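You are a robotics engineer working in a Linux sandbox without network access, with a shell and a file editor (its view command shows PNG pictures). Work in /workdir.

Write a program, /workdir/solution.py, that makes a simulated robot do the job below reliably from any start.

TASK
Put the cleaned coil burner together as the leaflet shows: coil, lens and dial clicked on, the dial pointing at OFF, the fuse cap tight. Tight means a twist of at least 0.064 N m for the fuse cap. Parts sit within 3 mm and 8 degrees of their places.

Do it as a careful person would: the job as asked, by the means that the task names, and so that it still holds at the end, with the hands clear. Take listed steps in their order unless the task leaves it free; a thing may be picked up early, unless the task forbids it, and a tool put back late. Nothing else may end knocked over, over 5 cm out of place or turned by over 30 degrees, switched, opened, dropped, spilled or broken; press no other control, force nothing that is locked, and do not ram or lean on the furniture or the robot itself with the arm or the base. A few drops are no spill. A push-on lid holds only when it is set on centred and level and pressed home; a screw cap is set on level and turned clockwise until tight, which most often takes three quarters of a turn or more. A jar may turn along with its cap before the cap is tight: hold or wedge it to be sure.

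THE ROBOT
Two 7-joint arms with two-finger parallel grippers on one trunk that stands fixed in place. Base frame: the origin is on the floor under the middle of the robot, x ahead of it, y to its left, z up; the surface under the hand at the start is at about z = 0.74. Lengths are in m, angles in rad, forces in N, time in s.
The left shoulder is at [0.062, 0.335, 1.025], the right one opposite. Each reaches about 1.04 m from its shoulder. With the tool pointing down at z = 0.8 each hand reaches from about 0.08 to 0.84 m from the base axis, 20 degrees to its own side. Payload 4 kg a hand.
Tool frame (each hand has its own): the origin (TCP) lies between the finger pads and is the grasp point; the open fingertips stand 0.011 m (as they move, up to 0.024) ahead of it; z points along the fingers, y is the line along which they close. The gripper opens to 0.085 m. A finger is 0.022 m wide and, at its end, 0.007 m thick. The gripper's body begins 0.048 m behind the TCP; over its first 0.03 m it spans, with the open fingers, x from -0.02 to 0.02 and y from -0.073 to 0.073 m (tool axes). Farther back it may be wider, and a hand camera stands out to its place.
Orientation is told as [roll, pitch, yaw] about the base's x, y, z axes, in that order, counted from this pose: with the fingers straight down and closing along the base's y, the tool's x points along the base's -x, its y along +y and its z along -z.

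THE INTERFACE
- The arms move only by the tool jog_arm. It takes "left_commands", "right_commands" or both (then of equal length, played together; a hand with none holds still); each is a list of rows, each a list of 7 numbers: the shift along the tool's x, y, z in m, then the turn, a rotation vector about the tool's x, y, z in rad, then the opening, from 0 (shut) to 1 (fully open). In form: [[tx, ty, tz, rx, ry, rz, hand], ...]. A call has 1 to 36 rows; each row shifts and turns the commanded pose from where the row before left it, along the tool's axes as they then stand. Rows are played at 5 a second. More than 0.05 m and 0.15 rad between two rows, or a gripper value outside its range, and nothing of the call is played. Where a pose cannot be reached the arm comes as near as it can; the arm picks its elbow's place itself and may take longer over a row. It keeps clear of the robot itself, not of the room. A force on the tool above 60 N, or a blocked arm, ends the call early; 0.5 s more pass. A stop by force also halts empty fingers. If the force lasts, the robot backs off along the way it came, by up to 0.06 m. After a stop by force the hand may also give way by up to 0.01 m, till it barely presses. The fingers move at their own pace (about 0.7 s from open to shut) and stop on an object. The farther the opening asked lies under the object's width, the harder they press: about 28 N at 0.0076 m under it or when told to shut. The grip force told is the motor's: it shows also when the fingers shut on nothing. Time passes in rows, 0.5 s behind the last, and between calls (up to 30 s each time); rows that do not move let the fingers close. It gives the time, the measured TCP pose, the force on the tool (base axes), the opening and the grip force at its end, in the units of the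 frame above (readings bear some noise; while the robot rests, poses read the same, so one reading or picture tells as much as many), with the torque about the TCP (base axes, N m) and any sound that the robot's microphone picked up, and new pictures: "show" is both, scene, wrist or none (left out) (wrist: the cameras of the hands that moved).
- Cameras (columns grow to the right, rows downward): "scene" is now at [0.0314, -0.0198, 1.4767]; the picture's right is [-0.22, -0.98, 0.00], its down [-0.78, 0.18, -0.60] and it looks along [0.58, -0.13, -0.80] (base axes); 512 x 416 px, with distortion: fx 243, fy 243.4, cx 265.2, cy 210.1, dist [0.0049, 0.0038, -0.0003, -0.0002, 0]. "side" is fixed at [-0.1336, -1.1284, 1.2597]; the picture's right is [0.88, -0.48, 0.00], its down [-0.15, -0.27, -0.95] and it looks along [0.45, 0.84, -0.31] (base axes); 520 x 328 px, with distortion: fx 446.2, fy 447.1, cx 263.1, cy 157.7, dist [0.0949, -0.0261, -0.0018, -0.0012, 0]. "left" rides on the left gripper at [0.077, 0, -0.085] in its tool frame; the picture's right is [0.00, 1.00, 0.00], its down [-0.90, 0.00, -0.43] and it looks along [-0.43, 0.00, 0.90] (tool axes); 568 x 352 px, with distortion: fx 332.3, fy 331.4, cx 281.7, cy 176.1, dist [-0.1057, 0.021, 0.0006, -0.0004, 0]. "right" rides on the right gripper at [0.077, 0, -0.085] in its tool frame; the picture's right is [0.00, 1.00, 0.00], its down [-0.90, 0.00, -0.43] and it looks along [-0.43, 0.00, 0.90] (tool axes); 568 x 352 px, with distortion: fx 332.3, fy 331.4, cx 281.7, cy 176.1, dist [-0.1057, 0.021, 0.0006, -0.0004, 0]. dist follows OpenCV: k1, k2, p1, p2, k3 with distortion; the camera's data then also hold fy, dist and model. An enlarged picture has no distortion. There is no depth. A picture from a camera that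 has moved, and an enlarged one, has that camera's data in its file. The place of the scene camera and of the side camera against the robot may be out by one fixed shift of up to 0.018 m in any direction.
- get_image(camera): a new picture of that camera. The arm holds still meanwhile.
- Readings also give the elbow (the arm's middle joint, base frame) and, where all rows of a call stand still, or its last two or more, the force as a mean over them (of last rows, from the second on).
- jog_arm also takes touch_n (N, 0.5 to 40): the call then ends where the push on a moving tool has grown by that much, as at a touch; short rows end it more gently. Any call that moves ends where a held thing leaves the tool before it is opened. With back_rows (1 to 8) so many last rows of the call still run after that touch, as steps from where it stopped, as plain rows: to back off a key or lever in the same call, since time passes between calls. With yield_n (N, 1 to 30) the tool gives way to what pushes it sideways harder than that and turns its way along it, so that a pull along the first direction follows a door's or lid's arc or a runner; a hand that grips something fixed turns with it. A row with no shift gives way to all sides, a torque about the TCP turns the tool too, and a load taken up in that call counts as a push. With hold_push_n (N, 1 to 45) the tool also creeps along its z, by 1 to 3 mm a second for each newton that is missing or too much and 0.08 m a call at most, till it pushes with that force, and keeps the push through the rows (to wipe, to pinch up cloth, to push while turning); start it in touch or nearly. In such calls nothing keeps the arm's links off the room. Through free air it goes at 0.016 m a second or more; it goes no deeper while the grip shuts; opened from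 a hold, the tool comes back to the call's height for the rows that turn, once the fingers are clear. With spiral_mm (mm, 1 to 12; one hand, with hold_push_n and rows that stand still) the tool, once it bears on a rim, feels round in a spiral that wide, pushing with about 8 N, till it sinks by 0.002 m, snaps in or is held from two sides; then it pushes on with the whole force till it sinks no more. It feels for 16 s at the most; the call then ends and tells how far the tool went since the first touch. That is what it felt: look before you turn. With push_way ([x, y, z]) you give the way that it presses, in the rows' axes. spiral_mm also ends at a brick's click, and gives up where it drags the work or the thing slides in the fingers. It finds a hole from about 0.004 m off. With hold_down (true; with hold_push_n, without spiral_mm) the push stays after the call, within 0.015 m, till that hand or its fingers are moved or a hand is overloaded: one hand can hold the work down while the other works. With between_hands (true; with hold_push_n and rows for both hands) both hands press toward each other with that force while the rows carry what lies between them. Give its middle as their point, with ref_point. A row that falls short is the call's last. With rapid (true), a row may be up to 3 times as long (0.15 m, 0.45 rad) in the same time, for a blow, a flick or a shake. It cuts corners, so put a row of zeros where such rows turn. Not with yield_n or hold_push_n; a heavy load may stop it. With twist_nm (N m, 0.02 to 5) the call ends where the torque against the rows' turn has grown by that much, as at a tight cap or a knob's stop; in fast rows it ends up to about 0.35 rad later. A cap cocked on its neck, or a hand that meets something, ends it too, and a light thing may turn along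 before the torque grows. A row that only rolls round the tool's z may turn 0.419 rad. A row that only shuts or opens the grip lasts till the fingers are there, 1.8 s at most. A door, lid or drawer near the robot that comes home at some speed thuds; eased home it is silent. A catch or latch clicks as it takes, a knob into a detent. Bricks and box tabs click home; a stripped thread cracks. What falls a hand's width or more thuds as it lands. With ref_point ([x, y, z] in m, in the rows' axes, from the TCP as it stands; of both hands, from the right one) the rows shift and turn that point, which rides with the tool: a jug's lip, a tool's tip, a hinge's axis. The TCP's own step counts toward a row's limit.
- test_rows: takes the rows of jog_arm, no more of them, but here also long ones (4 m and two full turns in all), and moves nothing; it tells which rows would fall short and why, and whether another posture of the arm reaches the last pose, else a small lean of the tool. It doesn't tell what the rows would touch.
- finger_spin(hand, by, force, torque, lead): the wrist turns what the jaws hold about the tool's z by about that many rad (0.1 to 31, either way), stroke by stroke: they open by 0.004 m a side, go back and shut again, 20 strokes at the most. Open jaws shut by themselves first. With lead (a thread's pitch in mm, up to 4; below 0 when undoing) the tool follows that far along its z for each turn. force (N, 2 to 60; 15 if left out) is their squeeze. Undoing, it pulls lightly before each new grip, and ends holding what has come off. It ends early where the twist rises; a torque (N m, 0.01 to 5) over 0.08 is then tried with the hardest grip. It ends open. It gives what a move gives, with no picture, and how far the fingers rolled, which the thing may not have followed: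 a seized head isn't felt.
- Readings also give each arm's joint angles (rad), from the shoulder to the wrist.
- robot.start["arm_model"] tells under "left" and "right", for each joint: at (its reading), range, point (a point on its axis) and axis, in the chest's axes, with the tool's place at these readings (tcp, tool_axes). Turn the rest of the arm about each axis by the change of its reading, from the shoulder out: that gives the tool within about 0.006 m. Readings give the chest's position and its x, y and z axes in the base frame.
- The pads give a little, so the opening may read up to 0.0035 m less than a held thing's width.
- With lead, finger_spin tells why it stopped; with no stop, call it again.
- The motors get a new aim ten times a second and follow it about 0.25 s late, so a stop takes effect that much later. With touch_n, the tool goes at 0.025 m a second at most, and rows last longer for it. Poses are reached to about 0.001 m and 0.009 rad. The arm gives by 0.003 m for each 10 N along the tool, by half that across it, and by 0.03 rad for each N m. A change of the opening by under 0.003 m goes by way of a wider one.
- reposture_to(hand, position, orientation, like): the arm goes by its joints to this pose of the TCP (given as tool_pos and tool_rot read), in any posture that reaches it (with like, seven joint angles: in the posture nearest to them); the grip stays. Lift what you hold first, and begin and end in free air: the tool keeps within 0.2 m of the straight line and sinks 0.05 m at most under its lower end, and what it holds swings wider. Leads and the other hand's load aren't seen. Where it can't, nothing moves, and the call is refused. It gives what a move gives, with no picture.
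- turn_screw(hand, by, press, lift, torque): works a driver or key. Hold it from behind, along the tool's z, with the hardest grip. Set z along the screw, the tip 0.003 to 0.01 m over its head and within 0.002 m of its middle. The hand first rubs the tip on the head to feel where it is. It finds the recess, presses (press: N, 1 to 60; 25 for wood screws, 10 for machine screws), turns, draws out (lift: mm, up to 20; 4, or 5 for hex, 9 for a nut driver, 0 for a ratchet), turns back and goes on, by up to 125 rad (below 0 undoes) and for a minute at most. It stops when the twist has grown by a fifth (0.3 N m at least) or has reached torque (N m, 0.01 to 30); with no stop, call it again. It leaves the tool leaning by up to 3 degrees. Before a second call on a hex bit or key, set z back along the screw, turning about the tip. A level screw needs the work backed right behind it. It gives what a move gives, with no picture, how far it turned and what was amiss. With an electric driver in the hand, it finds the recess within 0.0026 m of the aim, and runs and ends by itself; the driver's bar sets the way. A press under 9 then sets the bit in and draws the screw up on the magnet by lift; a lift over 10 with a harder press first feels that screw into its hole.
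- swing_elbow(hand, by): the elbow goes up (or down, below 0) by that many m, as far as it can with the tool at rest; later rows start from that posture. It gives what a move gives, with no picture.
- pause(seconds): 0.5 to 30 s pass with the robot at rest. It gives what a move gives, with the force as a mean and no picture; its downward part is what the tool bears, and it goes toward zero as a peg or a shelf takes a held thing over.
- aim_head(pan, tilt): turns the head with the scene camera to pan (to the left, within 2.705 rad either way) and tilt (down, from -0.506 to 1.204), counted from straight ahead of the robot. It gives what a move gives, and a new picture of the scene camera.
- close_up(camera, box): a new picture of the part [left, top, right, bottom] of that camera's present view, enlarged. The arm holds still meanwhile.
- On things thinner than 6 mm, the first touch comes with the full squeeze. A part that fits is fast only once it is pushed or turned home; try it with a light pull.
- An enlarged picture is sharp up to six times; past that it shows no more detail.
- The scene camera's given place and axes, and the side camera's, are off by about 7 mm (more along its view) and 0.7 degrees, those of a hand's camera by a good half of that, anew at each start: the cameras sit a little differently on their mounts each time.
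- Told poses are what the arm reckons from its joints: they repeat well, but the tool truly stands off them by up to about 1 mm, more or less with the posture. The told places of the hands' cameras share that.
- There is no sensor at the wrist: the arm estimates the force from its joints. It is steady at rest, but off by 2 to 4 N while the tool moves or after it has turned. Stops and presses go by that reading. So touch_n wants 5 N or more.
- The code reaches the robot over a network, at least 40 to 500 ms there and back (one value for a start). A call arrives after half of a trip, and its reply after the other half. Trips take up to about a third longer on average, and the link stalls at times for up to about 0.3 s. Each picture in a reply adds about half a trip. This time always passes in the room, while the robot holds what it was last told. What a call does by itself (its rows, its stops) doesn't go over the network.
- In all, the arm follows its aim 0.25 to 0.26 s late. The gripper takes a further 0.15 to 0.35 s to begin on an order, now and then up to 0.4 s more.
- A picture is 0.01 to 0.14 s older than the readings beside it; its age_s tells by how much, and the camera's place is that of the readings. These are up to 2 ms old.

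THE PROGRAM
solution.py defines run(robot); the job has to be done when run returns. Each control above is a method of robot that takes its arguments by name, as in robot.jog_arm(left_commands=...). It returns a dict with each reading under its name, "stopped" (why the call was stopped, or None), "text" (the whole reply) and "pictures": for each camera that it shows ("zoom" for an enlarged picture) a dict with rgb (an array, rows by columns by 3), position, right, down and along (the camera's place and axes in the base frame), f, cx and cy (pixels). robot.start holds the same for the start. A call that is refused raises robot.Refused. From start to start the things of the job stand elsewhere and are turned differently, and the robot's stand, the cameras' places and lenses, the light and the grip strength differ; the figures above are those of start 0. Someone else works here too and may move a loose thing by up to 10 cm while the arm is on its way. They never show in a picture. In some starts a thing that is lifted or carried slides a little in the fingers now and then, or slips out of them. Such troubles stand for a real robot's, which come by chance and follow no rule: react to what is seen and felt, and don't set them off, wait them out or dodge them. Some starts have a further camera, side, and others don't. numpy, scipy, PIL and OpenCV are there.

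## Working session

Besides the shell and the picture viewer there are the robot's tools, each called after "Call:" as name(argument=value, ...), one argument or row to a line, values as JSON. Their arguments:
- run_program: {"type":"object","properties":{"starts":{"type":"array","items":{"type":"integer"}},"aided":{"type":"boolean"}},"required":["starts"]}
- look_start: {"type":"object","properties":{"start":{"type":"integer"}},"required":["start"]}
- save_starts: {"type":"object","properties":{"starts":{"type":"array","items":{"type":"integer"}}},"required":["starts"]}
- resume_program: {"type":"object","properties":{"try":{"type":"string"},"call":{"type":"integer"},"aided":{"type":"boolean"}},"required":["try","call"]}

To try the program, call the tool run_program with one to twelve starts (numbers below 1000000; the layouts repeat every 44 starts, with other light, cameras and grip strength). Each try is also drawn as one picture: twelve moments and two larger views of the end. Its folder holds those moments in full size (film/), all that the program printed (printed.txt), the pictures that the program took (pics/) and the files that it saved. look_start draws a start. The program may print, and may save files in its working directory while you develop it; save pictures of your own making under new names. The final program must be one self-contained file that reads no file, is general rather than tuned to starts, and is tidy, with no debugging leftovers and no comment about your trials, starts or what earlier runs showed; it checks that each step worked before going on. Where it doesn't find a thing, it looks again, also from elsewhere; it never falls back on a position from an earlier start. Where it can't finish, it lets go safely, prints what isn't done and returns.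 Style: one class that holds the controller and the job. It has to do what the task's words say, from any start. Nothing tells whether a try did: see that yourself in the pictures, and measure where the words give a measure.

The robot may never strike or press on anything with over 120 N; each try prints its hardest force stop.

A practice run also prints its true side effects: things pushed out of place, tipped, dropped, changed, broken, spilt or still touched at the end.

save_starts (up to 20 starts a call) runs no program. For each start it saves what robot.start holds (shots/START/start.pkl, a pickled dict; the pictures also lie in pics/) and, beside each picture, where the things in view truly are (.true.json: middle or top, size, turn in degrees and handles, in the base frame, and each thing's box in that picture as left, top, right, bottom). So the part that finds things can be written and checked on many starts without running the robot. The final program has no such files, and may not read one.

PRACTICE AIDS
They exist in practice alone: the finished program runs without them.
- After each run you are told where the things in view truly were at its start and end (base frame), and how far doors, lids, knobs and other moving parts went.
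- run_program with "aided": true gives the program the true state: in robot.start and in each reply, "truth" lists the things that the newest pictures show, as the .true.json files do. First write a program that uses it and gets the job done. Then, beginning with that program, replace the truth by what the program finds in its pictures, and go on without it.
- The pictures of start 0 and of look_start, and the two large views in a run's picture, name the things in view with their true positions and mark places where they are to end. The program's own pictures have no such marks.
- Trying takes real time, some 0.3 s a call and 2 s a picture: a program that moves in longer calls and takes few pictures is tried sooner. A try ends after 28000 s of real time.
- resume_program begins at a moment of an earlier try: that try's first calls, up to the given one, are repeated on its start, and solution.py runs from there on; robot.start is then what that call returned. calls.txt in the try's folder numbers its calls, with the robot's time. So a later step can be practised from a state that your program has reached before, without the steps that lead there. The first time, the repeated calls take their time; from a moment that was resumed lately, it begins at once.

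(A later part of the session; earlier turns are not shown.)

```bash
cd /workdir && cat src/c_zarm.py src/d_robot.py
```

```text
# ---------------------------------------------------------------- the arms

HANDS = ("left", "right")
HANDEDNESS = {"left": -1, "right": 1}
UPPER_ARM, FOREARM, WRIST_LENGTH = 0.421, 0.314, 0.31
STILL = np.zeros(6)


def parking_pose(hand):
    return hand_pose([0.36, -0.38 * HANDEDNESS[hand], 1.08], -1.2 * HANDEDNESS[hand])


def wrist_from_shoulder(hand, pose):
    return pose[:3, 3] - WRIST_LENGTH * pose[:3, 2] - [0.062, -0.335 * HANDEDNESS[hand], 1.025]


def arm_bearing(hand, pose):
    return np.arctan2(*wrist_from_shoulder(hand, pose)[1::-1])


def posture(hand, pose):
    """The arm's stretch, the wrist's bend and the last joint's roll, with the elbow up."""
    wrist, pointing = wrist_from_shoulder(hand, pose), pose[:3, 2]
    stretch, across = np.linalg.norm(wrist), unit(np.cross(Z, wrist))
    dip = np.arccos(np.clip((stretch ** 2 + FOREARM ** 2 - UPPER_ARM ** 2) / (2 * stretch * FOREARM), -1, 1))
    forearm = carry(turn(across * dip), unit(wrist))
    hinge = across if pointing[2] < -0.95 else np.cross(forearm, pointing)
    roll = np.arctan2(dot(hinge, pose[:3, 0]), -dot(hinge, pose[:3, 1]))
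    return np.array([stretch, np.arccos(np.clip(dot(forearm, pointing), -1, 1)), roll])


def excess(value, easy, limit):
    """0 while a value is on the easy side, 1 at its limit, and more beyond."""
    return max(0, (value - easy) / (limit - easy)) ** 2


def straightened(pose):
    return hand_pose(pose[:3, 3], hand_yaw(pose))


def level_roll(hand, pose):
    """The last joint's roll once the tool is turned to point straight down."""
    return wrap(hand_yaw(pose) - arm_bearing(hand, straightened(pose)) - np.pi)


def strain(hand, pose):
    """0 for an easy pose, 1 or more near a limit. Only the right wrist has room to lie low, and not at the back."""
    stretch, bend, roll = posture(hand, pose)
    may_lean = hand == "right" and pose[0, 2] > -0.3 and abs(level_roll(hand, pose)) < 2
    return (excess(stretch, 0.69, 0.722) + excess(stretch, 0.3, 0.255) + excess(bend, 1.7, 2.0)
            + excess(abs(roll), 2.3, 2.9) + excess(wrist_from_shoulder(hand, pose)[0], 0.1, 0.03)
            + excess(HANDEDNESS[hand] * pose[1, 3], 0.05, 0.25) + (0 if may_lean else excess(np.pi - tilt(pose), 0.55, 0.7)))


def rows_through(hand, poses, roll, step, twist):
    """Rows along straight lines through the poses; the hand turns the way its last joint's roll allows."""
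    stops, way = poses[:1], poses[:1]
    for start, goal in zip(poses, poses[1:]):
        if abs(wrap(hand_yaw(goal) - hand_yaw(start))) > 0.5:
            stops += [shift(pose[:3, 2] * [-0.12, -0.12, 0]) @ straightened(pose)
                      for pose in (start, goal) if pose[2, 2] > -0.75]
        stops.append(goal)
    roll += wrap(level_roll(hand, poses[0]) - roll)
    for start, goal in zip(stops, stops[1:]):
        spin = wrap(hand_yaw(goal) - hand_yaw(start))
        roll += spin + wrap(level_roll(hand, goal) - level_roll(hand, start) - spin)
        if abs(roll) > np.pi and abs(spin) > 0.3:
            spin, roll = np.array([spin, roll]) - 2 * np.pi * np.sign(roll)
        lean = change_between(start, turn(-Z * spin) @ goal)[3:]
        travel = goal[:3, 3] - start[:3, 3]
        count = int(max(np.linalg.norm(travel) / step, (abs(spin) + np.linalg.norm(lean)) / twist)) + 1
        way += [frame((turn(Z * spin * t) @ turn(lean * t) @ start)[:3, :3], start[:3, 3] + travel * t)
                for t in np.linspace(0, 1, count + 1)[1:]]
    return [change_between(np.eye(4), inverse(a) @ b) for a, b in zip(way, way[1:])]


# ------------------------------------------------- how each part is handled

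LEANS = (0, 0.22, -0.22, 0.45, -0.45)


def handled(part, seat, entry, enough, width, tips, at=(0, 0), **more):
    """Adds to a part where it goes and how it is gripped.

    seat: its origin's place on the burner. entry, enough: the heights at which it begins to go
    on, and at which it may be let go. way: the places, counted from the seat, that it passes.
    width, at, yaws, leans: the grip's opening, place and directions. tips: how far the fingertips
    stay above its underside. sway: how far a picture is believed that shows it askew in the grip.
    """
    is_round = part.headings == 1 and part.mark is None
    vars(part).update(seat=shift(np.multiply(seat, MM)), entry=entry * MM, enough=enough * MM, width=width * MM,
                      tips=tips * MM, at=np.multiply([*at, 0], MM), yaws=(0,), leans=LEANS, clicks=False, sway=0.04,
                      way=np.outer([0, 4, 8], Z) * MM, twins=[turn(Z * angle) for angle in around(16 if is_round else 1)])
    vars(part).update(more)
    return part


PARTS = (handled(BOWL, (*WELL, 28), 60, 31, 50, 7),
         handled(RING, (*WELL, 50), 58, 53.5, 12.5, 4, yaws=(0, np.pi), at=(0, 67)),
         handled(COIL, (*WELL, 48.3), 61, 50, 20, 5, yaws=(np.pi / 2, -np.pi / 2), clicks=True),
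         handled(TRAY, (24, -90, 11.2), 13.2, 13.2, 40, 9, yaws=(-np.pi / 2,), at=(0, -3.5), leans=(0, 0.22),
                 way=np.outer(np.arange(0, 108, 4), -Y) * MM),
         handled(DIAL, (*SHAFT, 50.9), 63, 52.5, 32, 5, yaws=around(16), clicks=True),
         handled(LENS, (*LAMP, 50), 59, 51.5, 16.5, 3, clicks=True, sway=0.01),
         handled(FUSE, (*HOLDER, 50), 68, 62, 6.2, 20, leans=(0,), sway=0.03),
         handled(CAP, (*HOLDER, 59), 82, 65.5, 23, 10, sway=0.01))
TRAY_MOUTH = TRAY.seat @ shift([0, -0.122, TRAY.entry - TRAY.seat[2, 3]])
LOWEST_LEAN = 1.09
JAW_GAP = 0.011
CAP_PITCH = 1.25 * MM
CAP_TORQUE = 0.12


def fingertips(tool, opening):
    return carry(tool, [(side * 11 * MM, 0, tip_reach(opening)) for side in (1, -1)])


def top_grip(part, yaw, lean=0.0, aside=0.0):
    """The tool's pose in the part's own frame for a grip from above."""
    tool = hand_pose(part.at, yaw, lean) @ shift([aside, 0, 6 * MM - tip_reach(part.width)])
    return shift(Z * (part.tips - fingertips(tool, part.width)[:, 2].min())) @ tool


def top_grips(part, yaws, leans):
    """(cost, grip) for grips from above; leaning or off-centre ones help with reach and room."""
    asides = (0, 3.5 * MM, -3.5 * MM) if part is LENS else (0,)
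    return [(abs(lean) + 0.15 * bool(aside), top_grip(part, yaw, lean, aside))
            for yaw in yaws for lean in leans for aside in asides]


def side_grip(part, pose, yaw, pitch, width):
    """A grip on a toppled part, with the fingers clear of the side that faces along yaw."""
    tool, ahead = hand_pose(carry(pose, part.middle), yaw, pitch), bearing(yaw)
    body, tips = carry(pose, part.body), fingertips(tool, width)
    margin = np.clip(np.ptp(body @ ahead) - 22 * MM, 1.5 * MM, 10 * MM if width == part.width else 5 * MM)
    forward = (body @ ahead).max() - margin - (tips @ ahead).max()
    return inverse(pose) @ shift(ahead * forward + Z * (body[:, 2].min() + 0.7 * MM - tips[:, 2].min())) @ tool


def pose_in_grip(part, width, expected, view):
    """Where a held part is seen, allowing that it slid or pivoted; and how well that matches."""
    pinch = view.tool @ shift(Z * (tip_reach(width) - 6 * MM))
    slack = np.array([0.5 * MM, 0.3 * MM, 0.7 * MM, 0.004, part.sway, 0.02])
    fits = []
    for x, z, pivot in product((0, -1, 1), (0, 1, 2), (0, -1, 1)):
        slip = shift([3 * MM * x, 0, 3 * MM * z]) @ turn(Y * 2.5 * part.sway * pivot)
        pose, share = fit(part.whole, pinch @ slip @ inverse(pinch) @ expected, [view], slack, 2 * MM, pinch[:3, :3])
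        fits.append((share - 0.05 * abs(x) - 0.02 * z - 0.03 * abs(pivot), pose, share))
    return max(fits, key=lambda found: found[0])[1:]


def crowding(tool, opening, obstacles, floor):
    """0 where the hand has room, 1 or more where it would touch the obstacle points or the floor."""
    boxes = np.concatenate([finger_boxes(opening), HAND_BOXES])
    local = carry(inverse(tool), obstacles)
    local = local[np.linalg.norm(local[:, :2], axis=1) < 0.12]
    gap = np.maximum(boxes[:, None, 0] - local, local - boxes[:, None, 1]).max(axis=-1).min(initial=1.0)
    depths = tool[2, 3] + (boxes * tool[2, :3]).min(axis=1).sum(axis=-1) - floor
    return excess(gap, 6 * MM, MM) + excess(depths.min(), 0, -MM) + excess(depths[-2:].min(), 0.035, 0.015)


def spins(pose, pivot, spot):
    """The pose with its own point pivot over the spot, at every heading."""
    centred = shift(-carry(pose, pivot) * [1, 1, 0]) @ pose
    return [shift(spot * [1, 1, 0]) @ turn(Z * angle) @ centred for angle in around(16)]


# ------------------------------------------------------------ the controller

TABLE_HEIGHT = 0.74
BOARD_THICKNESS = 0.01


class BurnerAssembly:
    """Moves the arms, looks, and fits the burner's parts one after the other.

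    A step that goes wrong raises RuntimeError; the part is then let go, found again and tried anew.
    """

    def __init__(self, robot):
        self.robot = robot
        self.reading = robot.start
        self.cameras = dict(robot.start["pictures"])
        self.jaw = {hand: robot.start[hand + "_opening"] for hand in HANDS}
        self.mount = {}
        self.reading_gaps = {hand: [] for hand in HANDS}
        self.scene_error = np.zeros(3)
        self.hand = None
        self.places = {}
        self.fitted = []
        self.held = None
        self.snapped = False
        self.troubles = 0
        self.chance = np.random.default_rng(0)

    # -- readings and motion of the hand at work

    def tool_of(self, hand):
        rotation = Rotation.from_euler("xyz", self.reading[hand + "_tool_rot"]).as_matrix()
        return frame(rotation, self.reading[hand + "_tool_pos"]) @ DOWNWARD

    @property
    def tool(self):
        return self.tool_of(self.hand)

    @property
    def opening(self):
        return self.reading[self.hand + "_opening"]

    @property
    def burner(self):
        return self.places[BURNER.name]

    @property
    def ground(self):
        return self.burner[2, 3] if BURNER.name in self.places else TABLE_HEIGHT

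    def act(self, control, **arguments):
        self.reading = getattr(self.robot, control)(**arguments)
        self.snapped |= "snap" in self.reading["text"].partition("heard:")[2].partition("\n")[0]
        return self.reading

    def commands(self, rows):
        grip = float(np.clip(self.jaw[self.hand] / FULL_OPENING, 0, 1))
        return {self.hand + "_commands": [[*map(float, row), grip] for row in rows]}

    def play(self, rows, **options):
        """Plays rows of shifts and turns with the present grip; False if an expected touch ended them."""
        for first in range(0, len(rows), 36):
            reply = self.act("jog_arm", **self.commands(rows[first:first + 36]), **options)
            if "out of reach" in reply["text"]:
                raise RuntimeError("a pose was out of the arm's reach")
            if reply["stopped"] and (not options or "left the tool" in reply["stopped"]):
                raise RuntimeError(reply["stopped"])
            if reply["stopped"]:
                return False
        return True

    def rows_to(self, goals, step, twist):
        roll = HANDEDNESS[self.hand] * self.reading[self.hand + "_joint angles"][6]
        return rows_through(self.hand, [self.tool, *goals], roll, step, twist)

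    def can_pass(self, *goals):
        try:
            return "fall short" not in self.robot.test_rows(**self.commands(self.rows_to(goals, 0.3, 0.6)))["text"]
        except self.robot.Refused:
            return False

    def move(self, *goals, step=0.03, settle=2):
        self.play(self.rows_to(goals, step, 0.14) + [STILL] * settle)

    def align(self, goal, tolerance=0.7 * MM):
        """Corrects the command until the measured fingertips are where the goal has them."""
        tips = shift(Z * 0.025)
        for _ in range(3):
            error = change_between(self.tool @ tips, goal @ tips)
            if np.linalg.norm(error * [1, 1, 0.3, 0.04, 0.04, 0.03]) < tolerance:
                break
            self.move(goal, step=0.01)

    def advance(self, travel, force=11, step=2.5 * MM):
        """Shifts the tool until a touch that is felt twice; returns how much of the travel is left."""
        way, end = unit(travel), self.tool[:3, 3] + travel
        for _ in range(2):
            left = dot(end - self.tool[:3, 3], way)
            count = int(left / step) + 1
            row = np.r_[way @ self.tool[:3, :3] * left / count, 0, 0, 0]
            if left < 0.3 * MM or self.snapped or self.play([row] * count + [STILL], touch_n=force):
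                break
        return dot(end - self.tool[:3, 3], way)

    def set_jaw(self, opening):
        self.jaw[self.hand] = opening
        self.play([STILL])

    def raised(self, pose, height=0.15):
        return shift(Z * max(0, self.ground + height - pose[2, 3])) @ pose

    def park(self, hand):
        """Puts a hand that is well up in the air at its side of the table, with the elbow up."""
        pose = parking_pose(hand)
        self.act("reposture_to", hand=hand, position=pose[:3, 3].tolist(), orientation=[0, 0, hand_yaw(pose)],
                 like=[-0.15, 0.1, 0, 1.7, 0, 1.3, 2.1])

    def use(self, hand):
        """Makes a hand (or None) the one at work; the other waits out of the way."""
        if self.hand not in (hand, None):
            with suppress(RuntimeError):
                self.move(self.raised(self.tool, 0.2), step=0.04, settle=0)
                if self.can_pass(parking_pose(self.hand)):
                    self.move(parking_pose(self.hand), step=0.04, settle=0)
            self.park(self.hand)
        self.hand = hand
        if hand and hand not in self.mount:
            self.calibrate()

    # -- pictures

    def photograph(self, points, margin, camera=None):
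        """An enlarged picture that holds the points, with a margin (m) round them."""
        camera = camera or self.hand
        lens = self.cameras[camera]
        pose = self.tool @ self.mount[camera] if camera in HANDS else self.camera_pose(camera, lens)
        local = carry(inverse(pose), np.atleast_2d(points))
        depth = np.maximum(local[:, 2:], 0.02)
        slopes = np.clip(np.vstack([(local[:, :2] - margin) / depth, (local[:, :2] + margin) / depth]), -1.2, 1.2)
        squared = dot(slopes, slopes)[:, None]
        bend = 1 + lens["dist"][0] * squared + lens["dist"][1] * squared ** 2
        size = np.array(lens["rgb"].shape[1::-1])
        pixels = np.clip([lens["cx"], lens["cy"]] + lens["f"] * slopes * bend, 0, size)
        half = size / 2 * np.clip((np.ptp(pixels, axis=0) / size).max(), 1 / 6, 1)
        middle = np.clip((pixels.min(axis=0) + pixels.max(axis=0)) / 2, half, size - half)
        reply = self.robot.close_up(camera=camera, box=[*map(float, middle - half), *map(float, middle + half)])
        picture = reply["pictures"]["zoom"]
        view = make_view(picture, self.camera_pose(camera, picture))
        if camera in HANDS:
            view.tool = view.pose @ inverse(self.mount[camera])
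            view.blockers.append((view.tool, np.concatenate([finger_boxes(self.opening + 3 * MM), HAND_BOXES[:1]])))
        return view

    def picture_of(self, part, pose, margin=0.008):
        view = self.photograph(carry(pose, part.body), margin)
        if part is not BURNER:
            on_board = part is FUSE and upright(pose) or np.abs(carry(inverse(self.burner) @ pose, part.middle)).max() < 0.18
            view.levels = [self.ground] if on_board else [self.ground, self.ground - BOARD_THICKNESS]
        if part is not BURNER and part is not BOWL:
            view.blockers.append((self.burner, np.array([[(-104, -80, 0), (104, 80, 49)]]) * MM))
        return view

    def camera_pose(self, camera, picture):
        """The told pose of a picture's camera, corrected by what is known of its errors."""
        axes = np.column_stack([picture["right"], picture["down"], picture["along"]])
        told = frame(Rotation.from_matrix(axes).as_matrix(), picture["position"])
        if camera not in HANDS:
            return shift(-self.scene_error) @ told
        tool = told @ inverse(CAMERA_MOUNT)
        gaps = self.reading_gaps[camera]
        gaps.append(self.tool[:3, 3] - tool[:3, 3])
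        return shift(np.median(gaps[-15:], axis=0)) @ tool @ self.mount[camera]

    def sight_fingers(self):
        """Where the fingers seem to be against the camera's nominal mount, and how well they match."""
        models, views = [], []
        for opening in (0.03, FULL_OPENING):
            self.set_jaw(opening)
            for model in np.split(finger_model(self.opening), 2 if opening == FULL_OPENING else 1):
                view = self.photograph(carry(self.tool, model[:, :3]), 0.01)
                view.pose, view.blockers = CAMERA_MOUNT, []
                models.append(model)
                views.append(view)
        guesses = [shift(CAMERA_MOUNT[:3, 2] * depth) for depth in np.linspace(-0.018, 0.018, 13)]
        starts = search(SimpleNamespace(sketch=models[0], tint=None), views[0], guesses, 0.012, 0.4 * MM)[:4]
        slack = np.array([0.01, 0.01, 0.01, 0.007, 0.007, 0.007])
        return max((fit(models, start, views, slack, 2 * MM) for _, start in starts), key=lambda found: found[1])

    def calibrate(self):
        """Finds where the hand's camera truly sits, if need be against several backgrounds."""
        self.mount[self.hand] = CAMERA_MOUNT
        sightings = [self.sight_fingers()]
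        while sightings[-1][1] < 0.93 and len(sightings) < 3:
            self.move(shift([0, 0.12 * HANDEDNESS[self.hand], -0.07]) @ self.tool)
            sightings.append(self.sight_fingers())
        self.mount[self.hand] = inverse(max(sightings, key=lambda found: found[1])[0]) @ CAMERA_MOUNT

    # -- finding things

    def candidates(self, part, view, spot, radius, on_top=False):
        """Scored poses that the part may have near a spot, on the work surface or on top of the burner."""
        def odds(shifts):
            local = carry(inverse(self.burner), spot + shifts)
            in_area = (local[..., 0] < 0.21) * np.interp(np.abs(local[..., 1]), (0.3, 0.45), (1, 0))
            return in_area * (self.over_burner(spot + shifts) == on_top)

        cell = np.clip(part.size / 14, MM, 2.5 * MM)
        guesses = [shift([*spot[:2], self.ground + 0.05 * on_top]) @ pose for pose in resting_poses(part, False)]
        found = [(score * (1 if upright(pose) else 0.8), pose)
                 for score, pose in search(part, view, guesses, radius, cell, None if part is BURNER else odds)]
        return [(score * measure(part, pose, view, 2 * cell)[1] ** 0.5, pose)
                for score, pose in distinct(part, found, 5) if score > 0.05]

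    def over_burner(self, points):
        return np.all(np.abs(carry(inverse(self.burner), points)[..., :2]) < BURNER.body[:, :2].max(axis=0), axis=-1)

    def survey(self, parts):
        """Looks over the table with the head; returns the likeliest poses of each of the parts."""
        self.use(None)
        spots = [np.array([x, y, self.ground]) for x in (0.32, 0.58) for y in (-0.29, 0, 0.29)]
        tiles = [(spot, self.photograph(spot, 0.3 if parts[0] is BURNER else 0.2, "scene")) for spot in spots]
        return [distinct(part, [found for spot, view in tiles for found in self.candidates(part, view, spot, 0.16)], 3)
                for part in parts]

    def look_at(self, point, away, side=0):
        """Brings the camera over a point if the arm can; side turns the hand from its easiest heading."""
        ahead = inverse(shift(carry(CAMERA_MOUNT, [0, -0.1 * away, away])))
        easiest = arm_bearing(self.hand, hand_pose(point, 0)) - HANDEDNESS[self.hand] * (1.7 + side)
        poses = [hand_pose(point, easiest + swing, pitch) @ ahead
                 for pitch in (0, -0.25, -0.5) for swing in (0, 0.4, -0.4, 0.8, -0.8, 1.1, -1.1)]
        for pose in sorted(poses, key=lambda pose: max(0.2, strain(self.hand, pose))):
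            if strain(self.hand, pose) < 0.2 or self.can_pass(self.raised(self.tool), pose):
                self.move(self.raised(self.tool), pose, step=0.04, settle=3)
                return True
        return False

    def inspect(self, part, spot, side):
        """Looks for the part round a spot with the hand's camera; returns its pose or None."""
        if not self.look_at(spot, 0.3, side):
            return None
        wide = self.photograph(spot, 0.13 + part.size)
        tiers = (False,) if part is BURNER else (True, False) if self.over_burner(spot) else (False, True)
        for on_top in tiers:
            for _, guess in distinct(part, self.candidates(part, wide, spot, 0.15, on_top), 3 - on_top):
                pose, sureness = recognise(part, guess, self.picture_of(part, guess, 0.01 + 0.2 * part.size))
                rests = -0.018 < lowest(part, pose) - self.ground < (0.09 if on_top else 0.025)
                if rests and sureness > (0.68 if part.rolls else 0.58):
                    return pose
        return None

    def likely_spots(self, part):
        """Where to look, and from which side: the last known place, what the head sees, then everywhere."""
        if part.name in self.places:
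            last = carry(self.places[part.name], part.middle)
            yield from ((last, side) for side in np.roll((0, 1.6), self.troubles))
        for _, pose in self.survey([part])[0]:
            yield carry(pose, part.middle), 0
        middle = self.burner[:3, 3] if BURNER.name in self.places else np.array([0.5, 0, self.ground])
        for aside, ahead in product((0, -0.22, 0.22), (-0.16, 0.03)):
            yield middle + [ahead, aside, 0], 0.8

    def locate(self, part):
        for spot, side in self.likely_spots(part):
            nearer = "left" if spot[1] > 0 else "right"
            self.use(self.hand if self.hand and strain(self.hand, self.raised(hand_pose(spot, np.pi))) == 0
                     and spot[1] * HANDEDNESS[self.hand] < 0.12 else nearer)
            self.jaw[self.hand] = FULL_OPENING
            pose = self.inspect(part, spot, side)
            if pose is not None:
                self.places[part.name] = pose
                return pose
        raise LookupError(f"the {part.name} is nowhere to be seen")

    def get_bearings(self):
        """Finds the burner, learns the head camera's error from it, and notes where the parts seem to lie."""
        for hand in HANDS:
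            self.park(hand)
        self.cameras["scene"] = self.act("aim_head", pan=0.0, tilt=1.05)["pictures"]["scene"]
        self.locate(BURNER)
        self.use(None)
        self.scene_error = self.burner_from_head(0.05)[:3, 3] - self.burner[:3, 3]
        self.places.update({part.name: found[0][1] for part, found in zip(PARTS, self.survey(PARTS)) if found})

    def burner_from_head(self, radius):
        view = self.photograph(carry(self.burner, BURNER.body), radius, "scene")
        guess = search(BURNER, view, [self.burner], radius, 1.5 * MM)[0][1]
        return fit(BURNER.model, guess, [view], SLIDING, 2 * MM)[0]
```

```bash
cd /workdir && head -c 28000 src/e_job.py
```

```text
    # -- choosing a grip

    def obstacles(self, part):
        """Points on all known things but the part."""
        clouds = [carry(self.burner, BURNER.body)]
        for other in PARTS + (STAND,):
            if other.name in self.fitted and other is not part:
                clouds.append(carry(self.burner @ other.seat, other.body))
            elif other.name in self.places and other is not part:
                clouds.append(carry(self.places[other.name], other.body))
        return np.vstack(clouds)

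    def board_edge(self, part, pose):
        """Points where the board's edge may be, if the part lies on the table beside the board."""
        body = carry(inverse(self.burner) @ pose, part.body)
        if body[:, 2].min() > -6 * MM or 0.1 < tilt(pose) < 1.4:
            return np.empty((0, 3))
        middle = body.mean(axis=0)
        axis = np.argmax(np.abs(middle[:2]))
        inward = -np.sign(middle[axis]) * np.eye(3)[axis]
        nearest = middle * [1, 1, 0] + inward * (np.ptp(body[:, axis]) / 2 + 3 * MM)
        return carry(self.burner, nearest + np.linspace(-0.04, 0.04, 21)[:, None] * np.cross(Z, inward))

    def laid_down(self, part, pose, obstacles):
        """(cost, pose) for the part, lying as it is posed, at every heading on clear places beside the burner."""
        def cost(spot):
            room = np.linalg.norm((obstacles - spot)[:, :2], axis=1).min() - part.size
            return np.linalg.norm(spot - self.places[part.name][:3, 3]) + excess(room, 0.04, 0.005)

        grounded = shift(Z * (self.ground - lowest(part, pose))) @ pose
        spots = [min(carry(self.burner, [(x + dx, side * y, 0) for dx in (-0.02, 0.02) for y in (0.17, 0.21)]), key=cost)
                 for x in (-0.12, 0.03) for side in (1, -1)]
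        return [(price, goal) for price, spot in zip(map(cost, spots), spots)
                for goal in spins(grounded, part.middle, spot)]

    def seats(self, part):
        if part is TRAY:
            return [(0, self.burner @ TRAY_MOUTH)]
        above = shift(Z * (part.enough + 3 * MM - part.seat[2, 3]))
        return [(0, self.burner @ above @ part.seat @ twin) for twin in part.twins]

    def upright_moves(self, part, pose, obstacles):
        """(cost, grip, its width, poses to take it as, costed poses to bring it to, whether those are on its seat)"""
        takes = [pose @ twin for twin in part.twins]
        for cost, grip in top_grips(part, part.yaws, part.leans):
            yield cost, grip, part.width, takes, self.seats(part), True
        if part is not FUSE and not self.on_seat(part, pose):
            squared = [(price, goal) for price, goal in self.laid_down(part, self.burner, obstacles)[::2]
                       if len(takes) > 1 or abs(heading(inverse(self.burner) @ goal)) < 0.1]
            for cost, grip in top_grips(part, {*part.yaws, -part.yaws[0]}, LEANS):
                yield cost + 1.4, grip, part.width, takes, squared, False

    def toppled_moves(self, part, pose, obstacles):
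        """The same for a toppled part: tipping it towards its foot, or laying it where that can be done."""
        lying, width = tilt(pose) < 135 * DEG, part.width
        for take in (pose, pose @ end_over_end(part.height)) if part is FUSE else (pose,):
            foot = np.arctan2(-take[1, 2], -take[0, 2]) if lying else 0.0
            pitches = (-0.15,) if part is FUSE else (-0.48, -0.25, 0) if lying else (-0.48,)
            for yaw, pitch in product((foot,) if lying else around(12), pitches):
                tipped = turn(bearing(yaw + np.pi / 2) * min(tilt(take), LOWEST_LEAN - pitch)) @ take
                goals = self.seats(part) if part is FUSE else self.laid_down(part, tipped, obstacles)
                yield pitch - pitches[0], side_grip(part, take, yaw, pitch, width), width, [take], goals, part is FUSE
            next_grip = side_grip(part, take, foot, pitches[0], width)
            goals = [(price + strain("right", goal @ next_grip)
                      + crowding(goal @ next_grip, width + 2 * JAW_GAP, obstacles, self.ground), goal)
                     for price, goal in self.laid_down(part, take, obstacles)]
            for angle, pitch in product(around(4 if lying else 8), (0, -0.25)):
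                span = part.height if lying and abs(np.sin(angle)) > 0.5 else width
                yield 2 - pitch + (span != width) / 2, side_grip(part, take, foot + angle, pitch, span), span, [take], goals, False

    def lifted(self, part, tool, grip):
        """The tool raised until the part in it clears the burner."""
        rise = self.ground + max(0.08, part.entry + 0.012) - lowest(part, tool @ inverse(grip))
        return shift(Z * max(rise, 0.005)) @ tool

    def plan(self, part):
        """Chooses hand, grip and destination; after trouble, chance makes the choice differ."""
        pose = self.places[part.name]
        obstacles = self.obstacles(part)
        nearby = np.vstack([obstacles, self.board_edge(part, pose)])
        moves = self.upright_moves if upright(pose) else self.toppled_moves
        plans = []

        def ranked(choices, hand, grip, before):
            roll = level_roll(hand, before)
            return sorted(((price + strain(hand, at @ grip) + strain(hand, self.lifted(part, at @ grip, grip))
                            + 0.02 * abs(level_roll(hand, at @ grip) - roll), at) for price, at in choices),
                          key=lambda choice: choice[0])

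        for cost, grip, width, takes, goals, to_seat in moves(part, pose, obstacles):
            if sum(plan.cost < cost for plan in plans) >= 12:
                continue
            picks = [(crowding(take @ grip, width + JAW_GAP, nearby, lowest(part, pose))
                      + 0.5 * abs((take @ grip)[2, 1]) + 0.15 * self.troubles * self.chance.random(), take)
                     for take in takes]
            puts = [(price + crowding(goal @ grip, width + 0.008, obstacles, self.ground), goal)
                    for price, goal in goals]
            for hand in HANDS:
                pick_cost, take = ranked(picks, hand, grip, self.tool_of(hand))[0]
                for put_cost, goal in ranked(puts, hand, grip, take @ grip)[:1 if upright(pose) else 6]:
                    plans.append(SimpleNamespace(cost=cost + pick_cost + put_cost + 0.3 * (hand != self.hand), part=part,
                                                 hand=hand, grip=grip, width=width, origin=take, goal=goal, to_seat=to_seat))
        for plan in sorted((plan for plan in plans if plan.cost < 8), key=lambda plan: plan.cost)[:30]:
            pick, put = plan.origin @ plan.grip, plan.goal @ plan.grip
            over_pick, over_put = (self.lifted(part, tool, plan.grip) for tool in (pick, put))
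            self.use(plan.hand)
            if self.can_pass(over_pick, pick, over_pick, over_put, put):
                return plan
        raise RuntimeError("no grip on it is within reach")

    # -- taking and leaving

    @property
    def load(self):
        """The pose of the held part."""
        return self.tool @ inverse(self.held.grip)

    def pick(self, plan):
        """Looks once more from just above the part and grips it; False if that look calls for another plan."""
        part, tool = plan.part, plan.origin @ plan.grip
        back = unit(Z - tool[2, 1] * tool[:3, 1])
        depth = carry(plan.origin, part.body)[:, 2].max() - fingertips(tool, plan.width)[:, 2].min()
        standoff = shift(back * (min(depth, 0.03) + 0.01))
        self.jaw[self.hand] = plan.width + JAW_GAP
        self.move(self.raised(self.tool, 0.13), self.raised(standoff @ tool, 0.13), self.raised(standoff @ tool, 0.075), settle=0)
        self.advance((standoff @ tool)[:3, 3] - self.tool[:3, 3], step=5 * MM)
        self.move(standoff @ tool)
        seen, sureness = measure(part, plan.origin, self.picture_of(part, plan.origin), 2.5 * MM)
        if sureness < 0.5:
            seen, sureness = recognise(part, plan.origin, self.picture_of(part, plan.origin, 0.02))
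            sureness *= 0.8
        if sureness < 0.5:
            raise RuntimeError("it no longer lies where it was seen")
        self.places[part.name] = seen
        if part is FUSE and upright(seen) and not self.over_burner(seen[:3, 3]):
            self.places[STAND.name] = seen
        if apart(part, seen, plan.origin) > 6 * MM or part is not FUSE and dot(seen[:3, 2], plan.origin[:3, 2]) < 0.9:
            return False
        plan.origin = shift(carry(seen, part.middle) - carry(plan.origin, part.middle)) @ plan.origin
        tool = plan.origin @ plan.grip
        self.align(standoff @ tool, MM)
        beyond = 2 * MM * (not upright(plan.origin))
        left = self.advance(-back * (dot(self.tool[:3, 3] - tool[:3, 3], back) + beyond), step=4 * MM) - beyond
        if left > 3 * MM:
            raise RuntimeError("the fingers met something on their way down")
        if self.reading["stopped"]:
            self.move(shift(back * 0.6 * MM) @ self.tool, settle=1)
        self.set_jaw(0)
        if abs(self.opening - plan.width) > 2 * MM:
            raise RuntimeError("the fingers did not close on its grip")
        plan.grip = inverse(plan.origin) @ self.tool @ shift(Y * (inverse(self.tool) @ tool)[1, 3])
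        self.held = plan
        return True

    def carry_to(self, goal, height):
        """Carries the held part clear over everything, to a height above the goal pose."""
        part, grip = self.held.part, self.held.grip
        over = self.lifted(part, goal @ grip, grip)
        self.move(self.lifted(part, self.tool, grip), over, step=0.02, settle=1)
        self.sight_grip()
        tool = shift(Z * height) @ goal @ self.held.grip
        self.align(shift(Z * max(0, over[2, 3] - tool[2, 3])) @ tool, 2 * MM)
        if self.advance(Z * min(0, tool[2, 3] - self.tool[2, 3]), step=5 * MM) > 4 * MM:
            raise RuntimeError("something is in its way")

    def sight_grip(self):
        """Measures how the held part sits between the fingers now."""
        part = self.held.part
        view = self.picture_of(part, self.load)
        pose, share = pose_in_grip(part, self.held.width, view.tool @ inverse(self.held.grip), view)
        if share < 0.3 or self.opening < self.held.width - 3 * MM:
            raise RuntimeError("it does not sit right in the fingers")
        if share > 0.45:
            self.held.grip = inverse(pose) @ view.tool

    def sight_burner(self):
        view = self.picture_of(BURNER, self.burner, 0.003)
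        for part in PARTS:
            if part.name in self.fitted and part.seat[2, 3] > 0.04:
                cover(view, carry(self.burner @ part.seat, part.body))
        if self.held:
            cover(view, carry(self.load, self.held.part.body))
        pose, share = fit(BURNER.model, self.burner, [view], LEVEL / 4, 2.5 * MM)
        if share < 0.3:
            raise RuntimeError("the burner is not where it was")
        self.places[BURNER.name] = pose

    def release(self):
        if self.held:
            self.places[self.held.part.name] = self.load
        self.held, self.snapped = None, False
        if self.jaw[self.hand] < self.opening + MM:
            self.set_jaw(self.opening + 0.008 * (self.jaw[self.hand] == 0))
        self.move(self.raised(shift(Z * 0.01) @ self.tool), step=0.02, settle=0)

    def set_down(self, goal):
        self.carry_to(goal, 0.008)
        self.advance(-Z * 0.025)
        self.release()
        if tilt(self.tool) < 140 * DEG:
            self.use(None)

    def let_go(self):
        """After trouble: puts a part that is still held back where it was taken, and lifts the hand."""
        if self.hand is None:
            return
        try:
            if self.held and self.opening > 2 * MM and not self.on_seat(self.held.part, self.load):
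                part, grip = self.held.part, self.held.grip
                self.draw_out()
                self.move(self.lifted(part, self.tool, grip), self.lifted(part, self.held.origin @ grip, grip))
                self.advance(Z * (lowest(part, self.held.origin) - lowest(part, self.load) - MM), step=4 * MM)
        except (RuntimeError, self.robot.Refused):
            pass
        try:
            self.release()
        except RuntimeError:
            self.use(None)

    # -- fitting

    def on_seat(self, part, pose):
        """Whether the part is well onto its way in, so that it only needs pushing or turning home."""
        off = inverse(self.burner @ part.seat) @ pose
        if len(part.twins) == 1 and abs(heading(off)) > 6 * DEG:
            return False
        if part is TRAY:
            return tilt(off) < 3 * DEG and np.all(np.abs(off[:3, 3]) < [4 * MM, 0.108, 4 * MM])
        return (tilt(off) < (8 if part.rolls else 2.5) * DEG and np.linalg.norm(off[:2, 3]) < 3 * MM
                and off[2, 3] + part.seat[2, 3] < (part.entry - 2 * MM if part.clicks else part.enough))

    def lower_on(self):
        """Centres the held part over its seat, lowers it and presses it home."""
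        part = self.held.part
        twin = turn(Z * heading(inverse(self.burner) @ self.held.goal))
        over = shift(Z * (part.entry + 5 * MM - part.seat[2, 3])) @ part.seat @ twin

        def height():
            return (inverse(self.burner) @ self.load)[2, 3]

        started = self.on_seat(part, self.load)
        if not started:
            self.carry_to(self.burner @ over, 0)
        for attempt in range(3):
            if attempt or not started:
                self.move(self.burner @ over @ self.held.grip, step=0.02, settle=3)
                self.sight_burner()
                self.sight_grip()
                self.align(self.burner @ over @ self.held.grip)
            for force in (11, 22) if part.clicks else (11,):
                self.advance(Z * (part.seat[2, 3] - force * 0.4 * MM - height()), force, 2 * MM)
            if attempt and not self.snapped and height() > part.enough:
                self.play([STILL] * 6, hold_push_n=12, spiral_mm=4, push_way=(-self.tool[2, :3]).tolist())
            if part.clicks and not self.snapped and height() < part.enough:
                self.sight_grip()
            if self.snapped or height() < part.enough:
                return
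        raise RuntimeError("it would not go down onto its seat")

    def draw_out(self):
        """Pulls the held tray back until it is clear of its slot."""
        if self.held.part is TRAY:
            end = carry(self.load, Y * 0.123)
            if self.over_burner(end + self.burner[:3, 1] * 5 * MM) and end[2] < self.ground + 0.03:
                self.advance(-self.load[:3, 1] * (carry(inverse(self.burner), end)[1] + 0.092), step=5 * MM)

    def slide_in(self):
        """Feeds the held tray into its slot, watching that the burner is not pushed along instead."""
        if not self.on_seat(TRAY, self.load):
            self.draw_out()
            self.carry_to(self.burner @ TRAY_MOUTH, 0)
            if not any(self.enter_slot(rise * MM) for rise in (0, 2.5, -2.5)):
                raise RuntimeError("it would not go into its slot")
        for short in (0.065, 0.03, -1.5 * MM):
            travel = -short - (inverse(self.burner @ TRAY.seat) @ self.load)[1, 3]
            if travel > 0 and not self.push_tray(travel):
                raise RuntimeError("it sticks in its slot")

    def enter_slot(self, rise):
        mouth = self.burner @ TRAY_MOUTH @ shift(Z * rise)
        self.move(mouth @ self.held.grip, step=0.01, settle=3)
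        self.sight_grip()
        self.align(mouth @ self.held.grip, 0.5 * MM)
        return self.push_tray(0.024)

    def push_tray(self, travel):
        """Pushes the tray inward; False if the head's camera sees the burner go along."""
        before = self.burner_from_head(0.02)
        self.advance(self.burner[:3, 1] * travel, step=5 * MM)
        slid = self.burner_from_head(travel + 0.01)[:3, 3] - before[:3, 3]
        if dot(slid, self.burner[:3, 1]) < 8 * MM:
            return True
        self.places[BURNER.name] = shift(slid) @ self.burner
        return False

    def screw_down(self):
        """Turns the cap that stands on the holder until it takes the full torque."""
        for turns in range(5):
            grip = shift(Z * max(0, 4.5 * MM - turns * CAP_PITCH) + Z * 2 * MM) @ top_grip(CAP, 0)
            point = (self.burner @ CAP.seat @ grip)[:3, 3]
            if not turns:
                self.jaw[self.hand] = CAP.width + JAW_GAP
                tool = hand_pose(point, arm_bearing(self.hand, hand_pose(point, 0)) + np.pi + 1.2)
                self.move(self.raised(self.tool), self.raised(tool), shift(Z * 0.025) @ tool)
                self.sight_burner()
                self.align(shift(Z * 0.025) @ tool, MM)
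                if self.advance(Z * (point[2] - self.tool[2, 3]), step=4 * MM) > 4 * MM:
                    raise RuntimeError("the fingers met something on their way down")
            self.align(hand_pose((self.burner @ CAP.seat @ grip)[:3, 3], hand_yaw(self.tool)))
            reply = self.act("finger_spin", hand=self.hand, by=7.0, force=15, torque=CAP_TORQUE, lead=CAP_PITCH / MM)
            self.jaw[self.hand] = self.opening
            if reply["stopped"]:
                break
        self.release()
        if "torque asked for" not in (reply["stopped"] or ""):
            raise RuntimeError("it did not come tight")

    def seen_on_seat(self, part):
        """The part's pose if a picture shows it on its seat or on its way there, else None."""
        guesses = [self.burner @ part.seat @ shift(step) for step in part.way]
        view = self.picture_of(part, guesses[len(guesses) * 2 // 3], 0.025 if part is TRAY else 0.012)
        fits = [fit(part.fitted, guess, [view], SEATED, 2.5 * MM) for guess in guesses]
        best = max(share for _, share in fits)
        pose = next(pose for pose, share in fits if share >= 0.9 * best)
        return pose if best > (0.45 if part is COIL else 0.6) and self.on_seat(part, pose) else None

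    def is_home(self, part, pose):
        return pose is not None and self.on_seat(part, pose) and apart(part, pose, self.burner @ part.seat) < 2.5 * MM

    def check_seats(self, parts):
        """Looks at the parts' seats, if need be from two sides; returns the pose of each part or None."""
        self.jaw[self.hand] = FULL_OPENING
        poses = [None] * len(parts)
        for side in (0, 2.2):
            if not all(map(self.is_home, parts, poses)):
                self.look_at(carry(self.burner, [-0.01, -0.02, 0.05]), 0.25, side)
                self.sight_burner()
                for i, part in enumerate(parts):
                    pose = poses[i] if self.is_home(part, poses[i]) else self.seen_on_seat(part)
                    poses[i] = poses[i] if pose is None else pose
        return poses

    def try_to_fit(self, part):
        """One go at a part. False if it was only turned or moved, to be gripped better the next time."""
        left_on_seat = part.name in self.places and self.on_seat(part, self.places[part.name])
        pose = self.check_seats([part])[0] if left_on_seat and self.hand else None
        self.places[part.name] = pose = self.locate(part) if pose is None else pose
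        if part.clicks or not (self.on_seat if part is CAP else self.is_home)(part, pose):
            if not any(self.pick(self.plan(part)) for _ in range(3)):
                raise RuntimeError("the pictures disagree on how it lies")
            if not self.held.to_seat:
                self.draw_out()
                self.set_down(self.held.goal)
                return False
            if part is TRAY:
                self.slide_in()
            else:
                self.lower_on()
            self.release()
            self.places[part.name] = self.burner @ part.seat
        if part is CAP:
            self.screw_down()
        if not self.is_home(part, self.check_seats([part])[0]):
            raise RuntimeError("it is not seen on its seat")
        return True

    def install(self, part):
        self.troubles = 0
        for _ in range(12):
            try:
                if self.troubles:
                    self.locate(BURNER)
                if self.try_to_fit(part):
                    self.fitted.append(part.name)
                    return
            except (RuntimeError, self.robot.Refused) as trouble:
                print(f"The {part.name}: {trouble}.")
                self.troubles += 1
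                self.let_go()
        raise LookupError(f"no way was found to fit the {part.name}")

    def assemble(self):
        try:
            self.get_bearings()
            for part in PARTS:
                self.install(part)
            in_view = [RING, COIL, TRAY, DIAL, LENS]
            for part, pose in zip(in_view, self.check_seats(in_view)):
                if not self.is_home(part, pose):
                    self.fitted.remove(part.name)
                    self.install(part)
        except (LookupError, RuntimeError, self.robot.Refused) as trouble:
            print(f"Stopped: {trouble}.")
        try:
            self.use(None)
        except (RuntimeError, self.robot.Refused) as trouble:
            print(f"The hand stays above the table: {trouble}.")
        missing = [part.name for part in PARTS if part.name not in self.fitted]
        print("Not fitted: " + ", ".join(missing) + "." if missing else "The burner is assembled.")


def run(robot):
    BurnerAssembly(robot).assemble()
```

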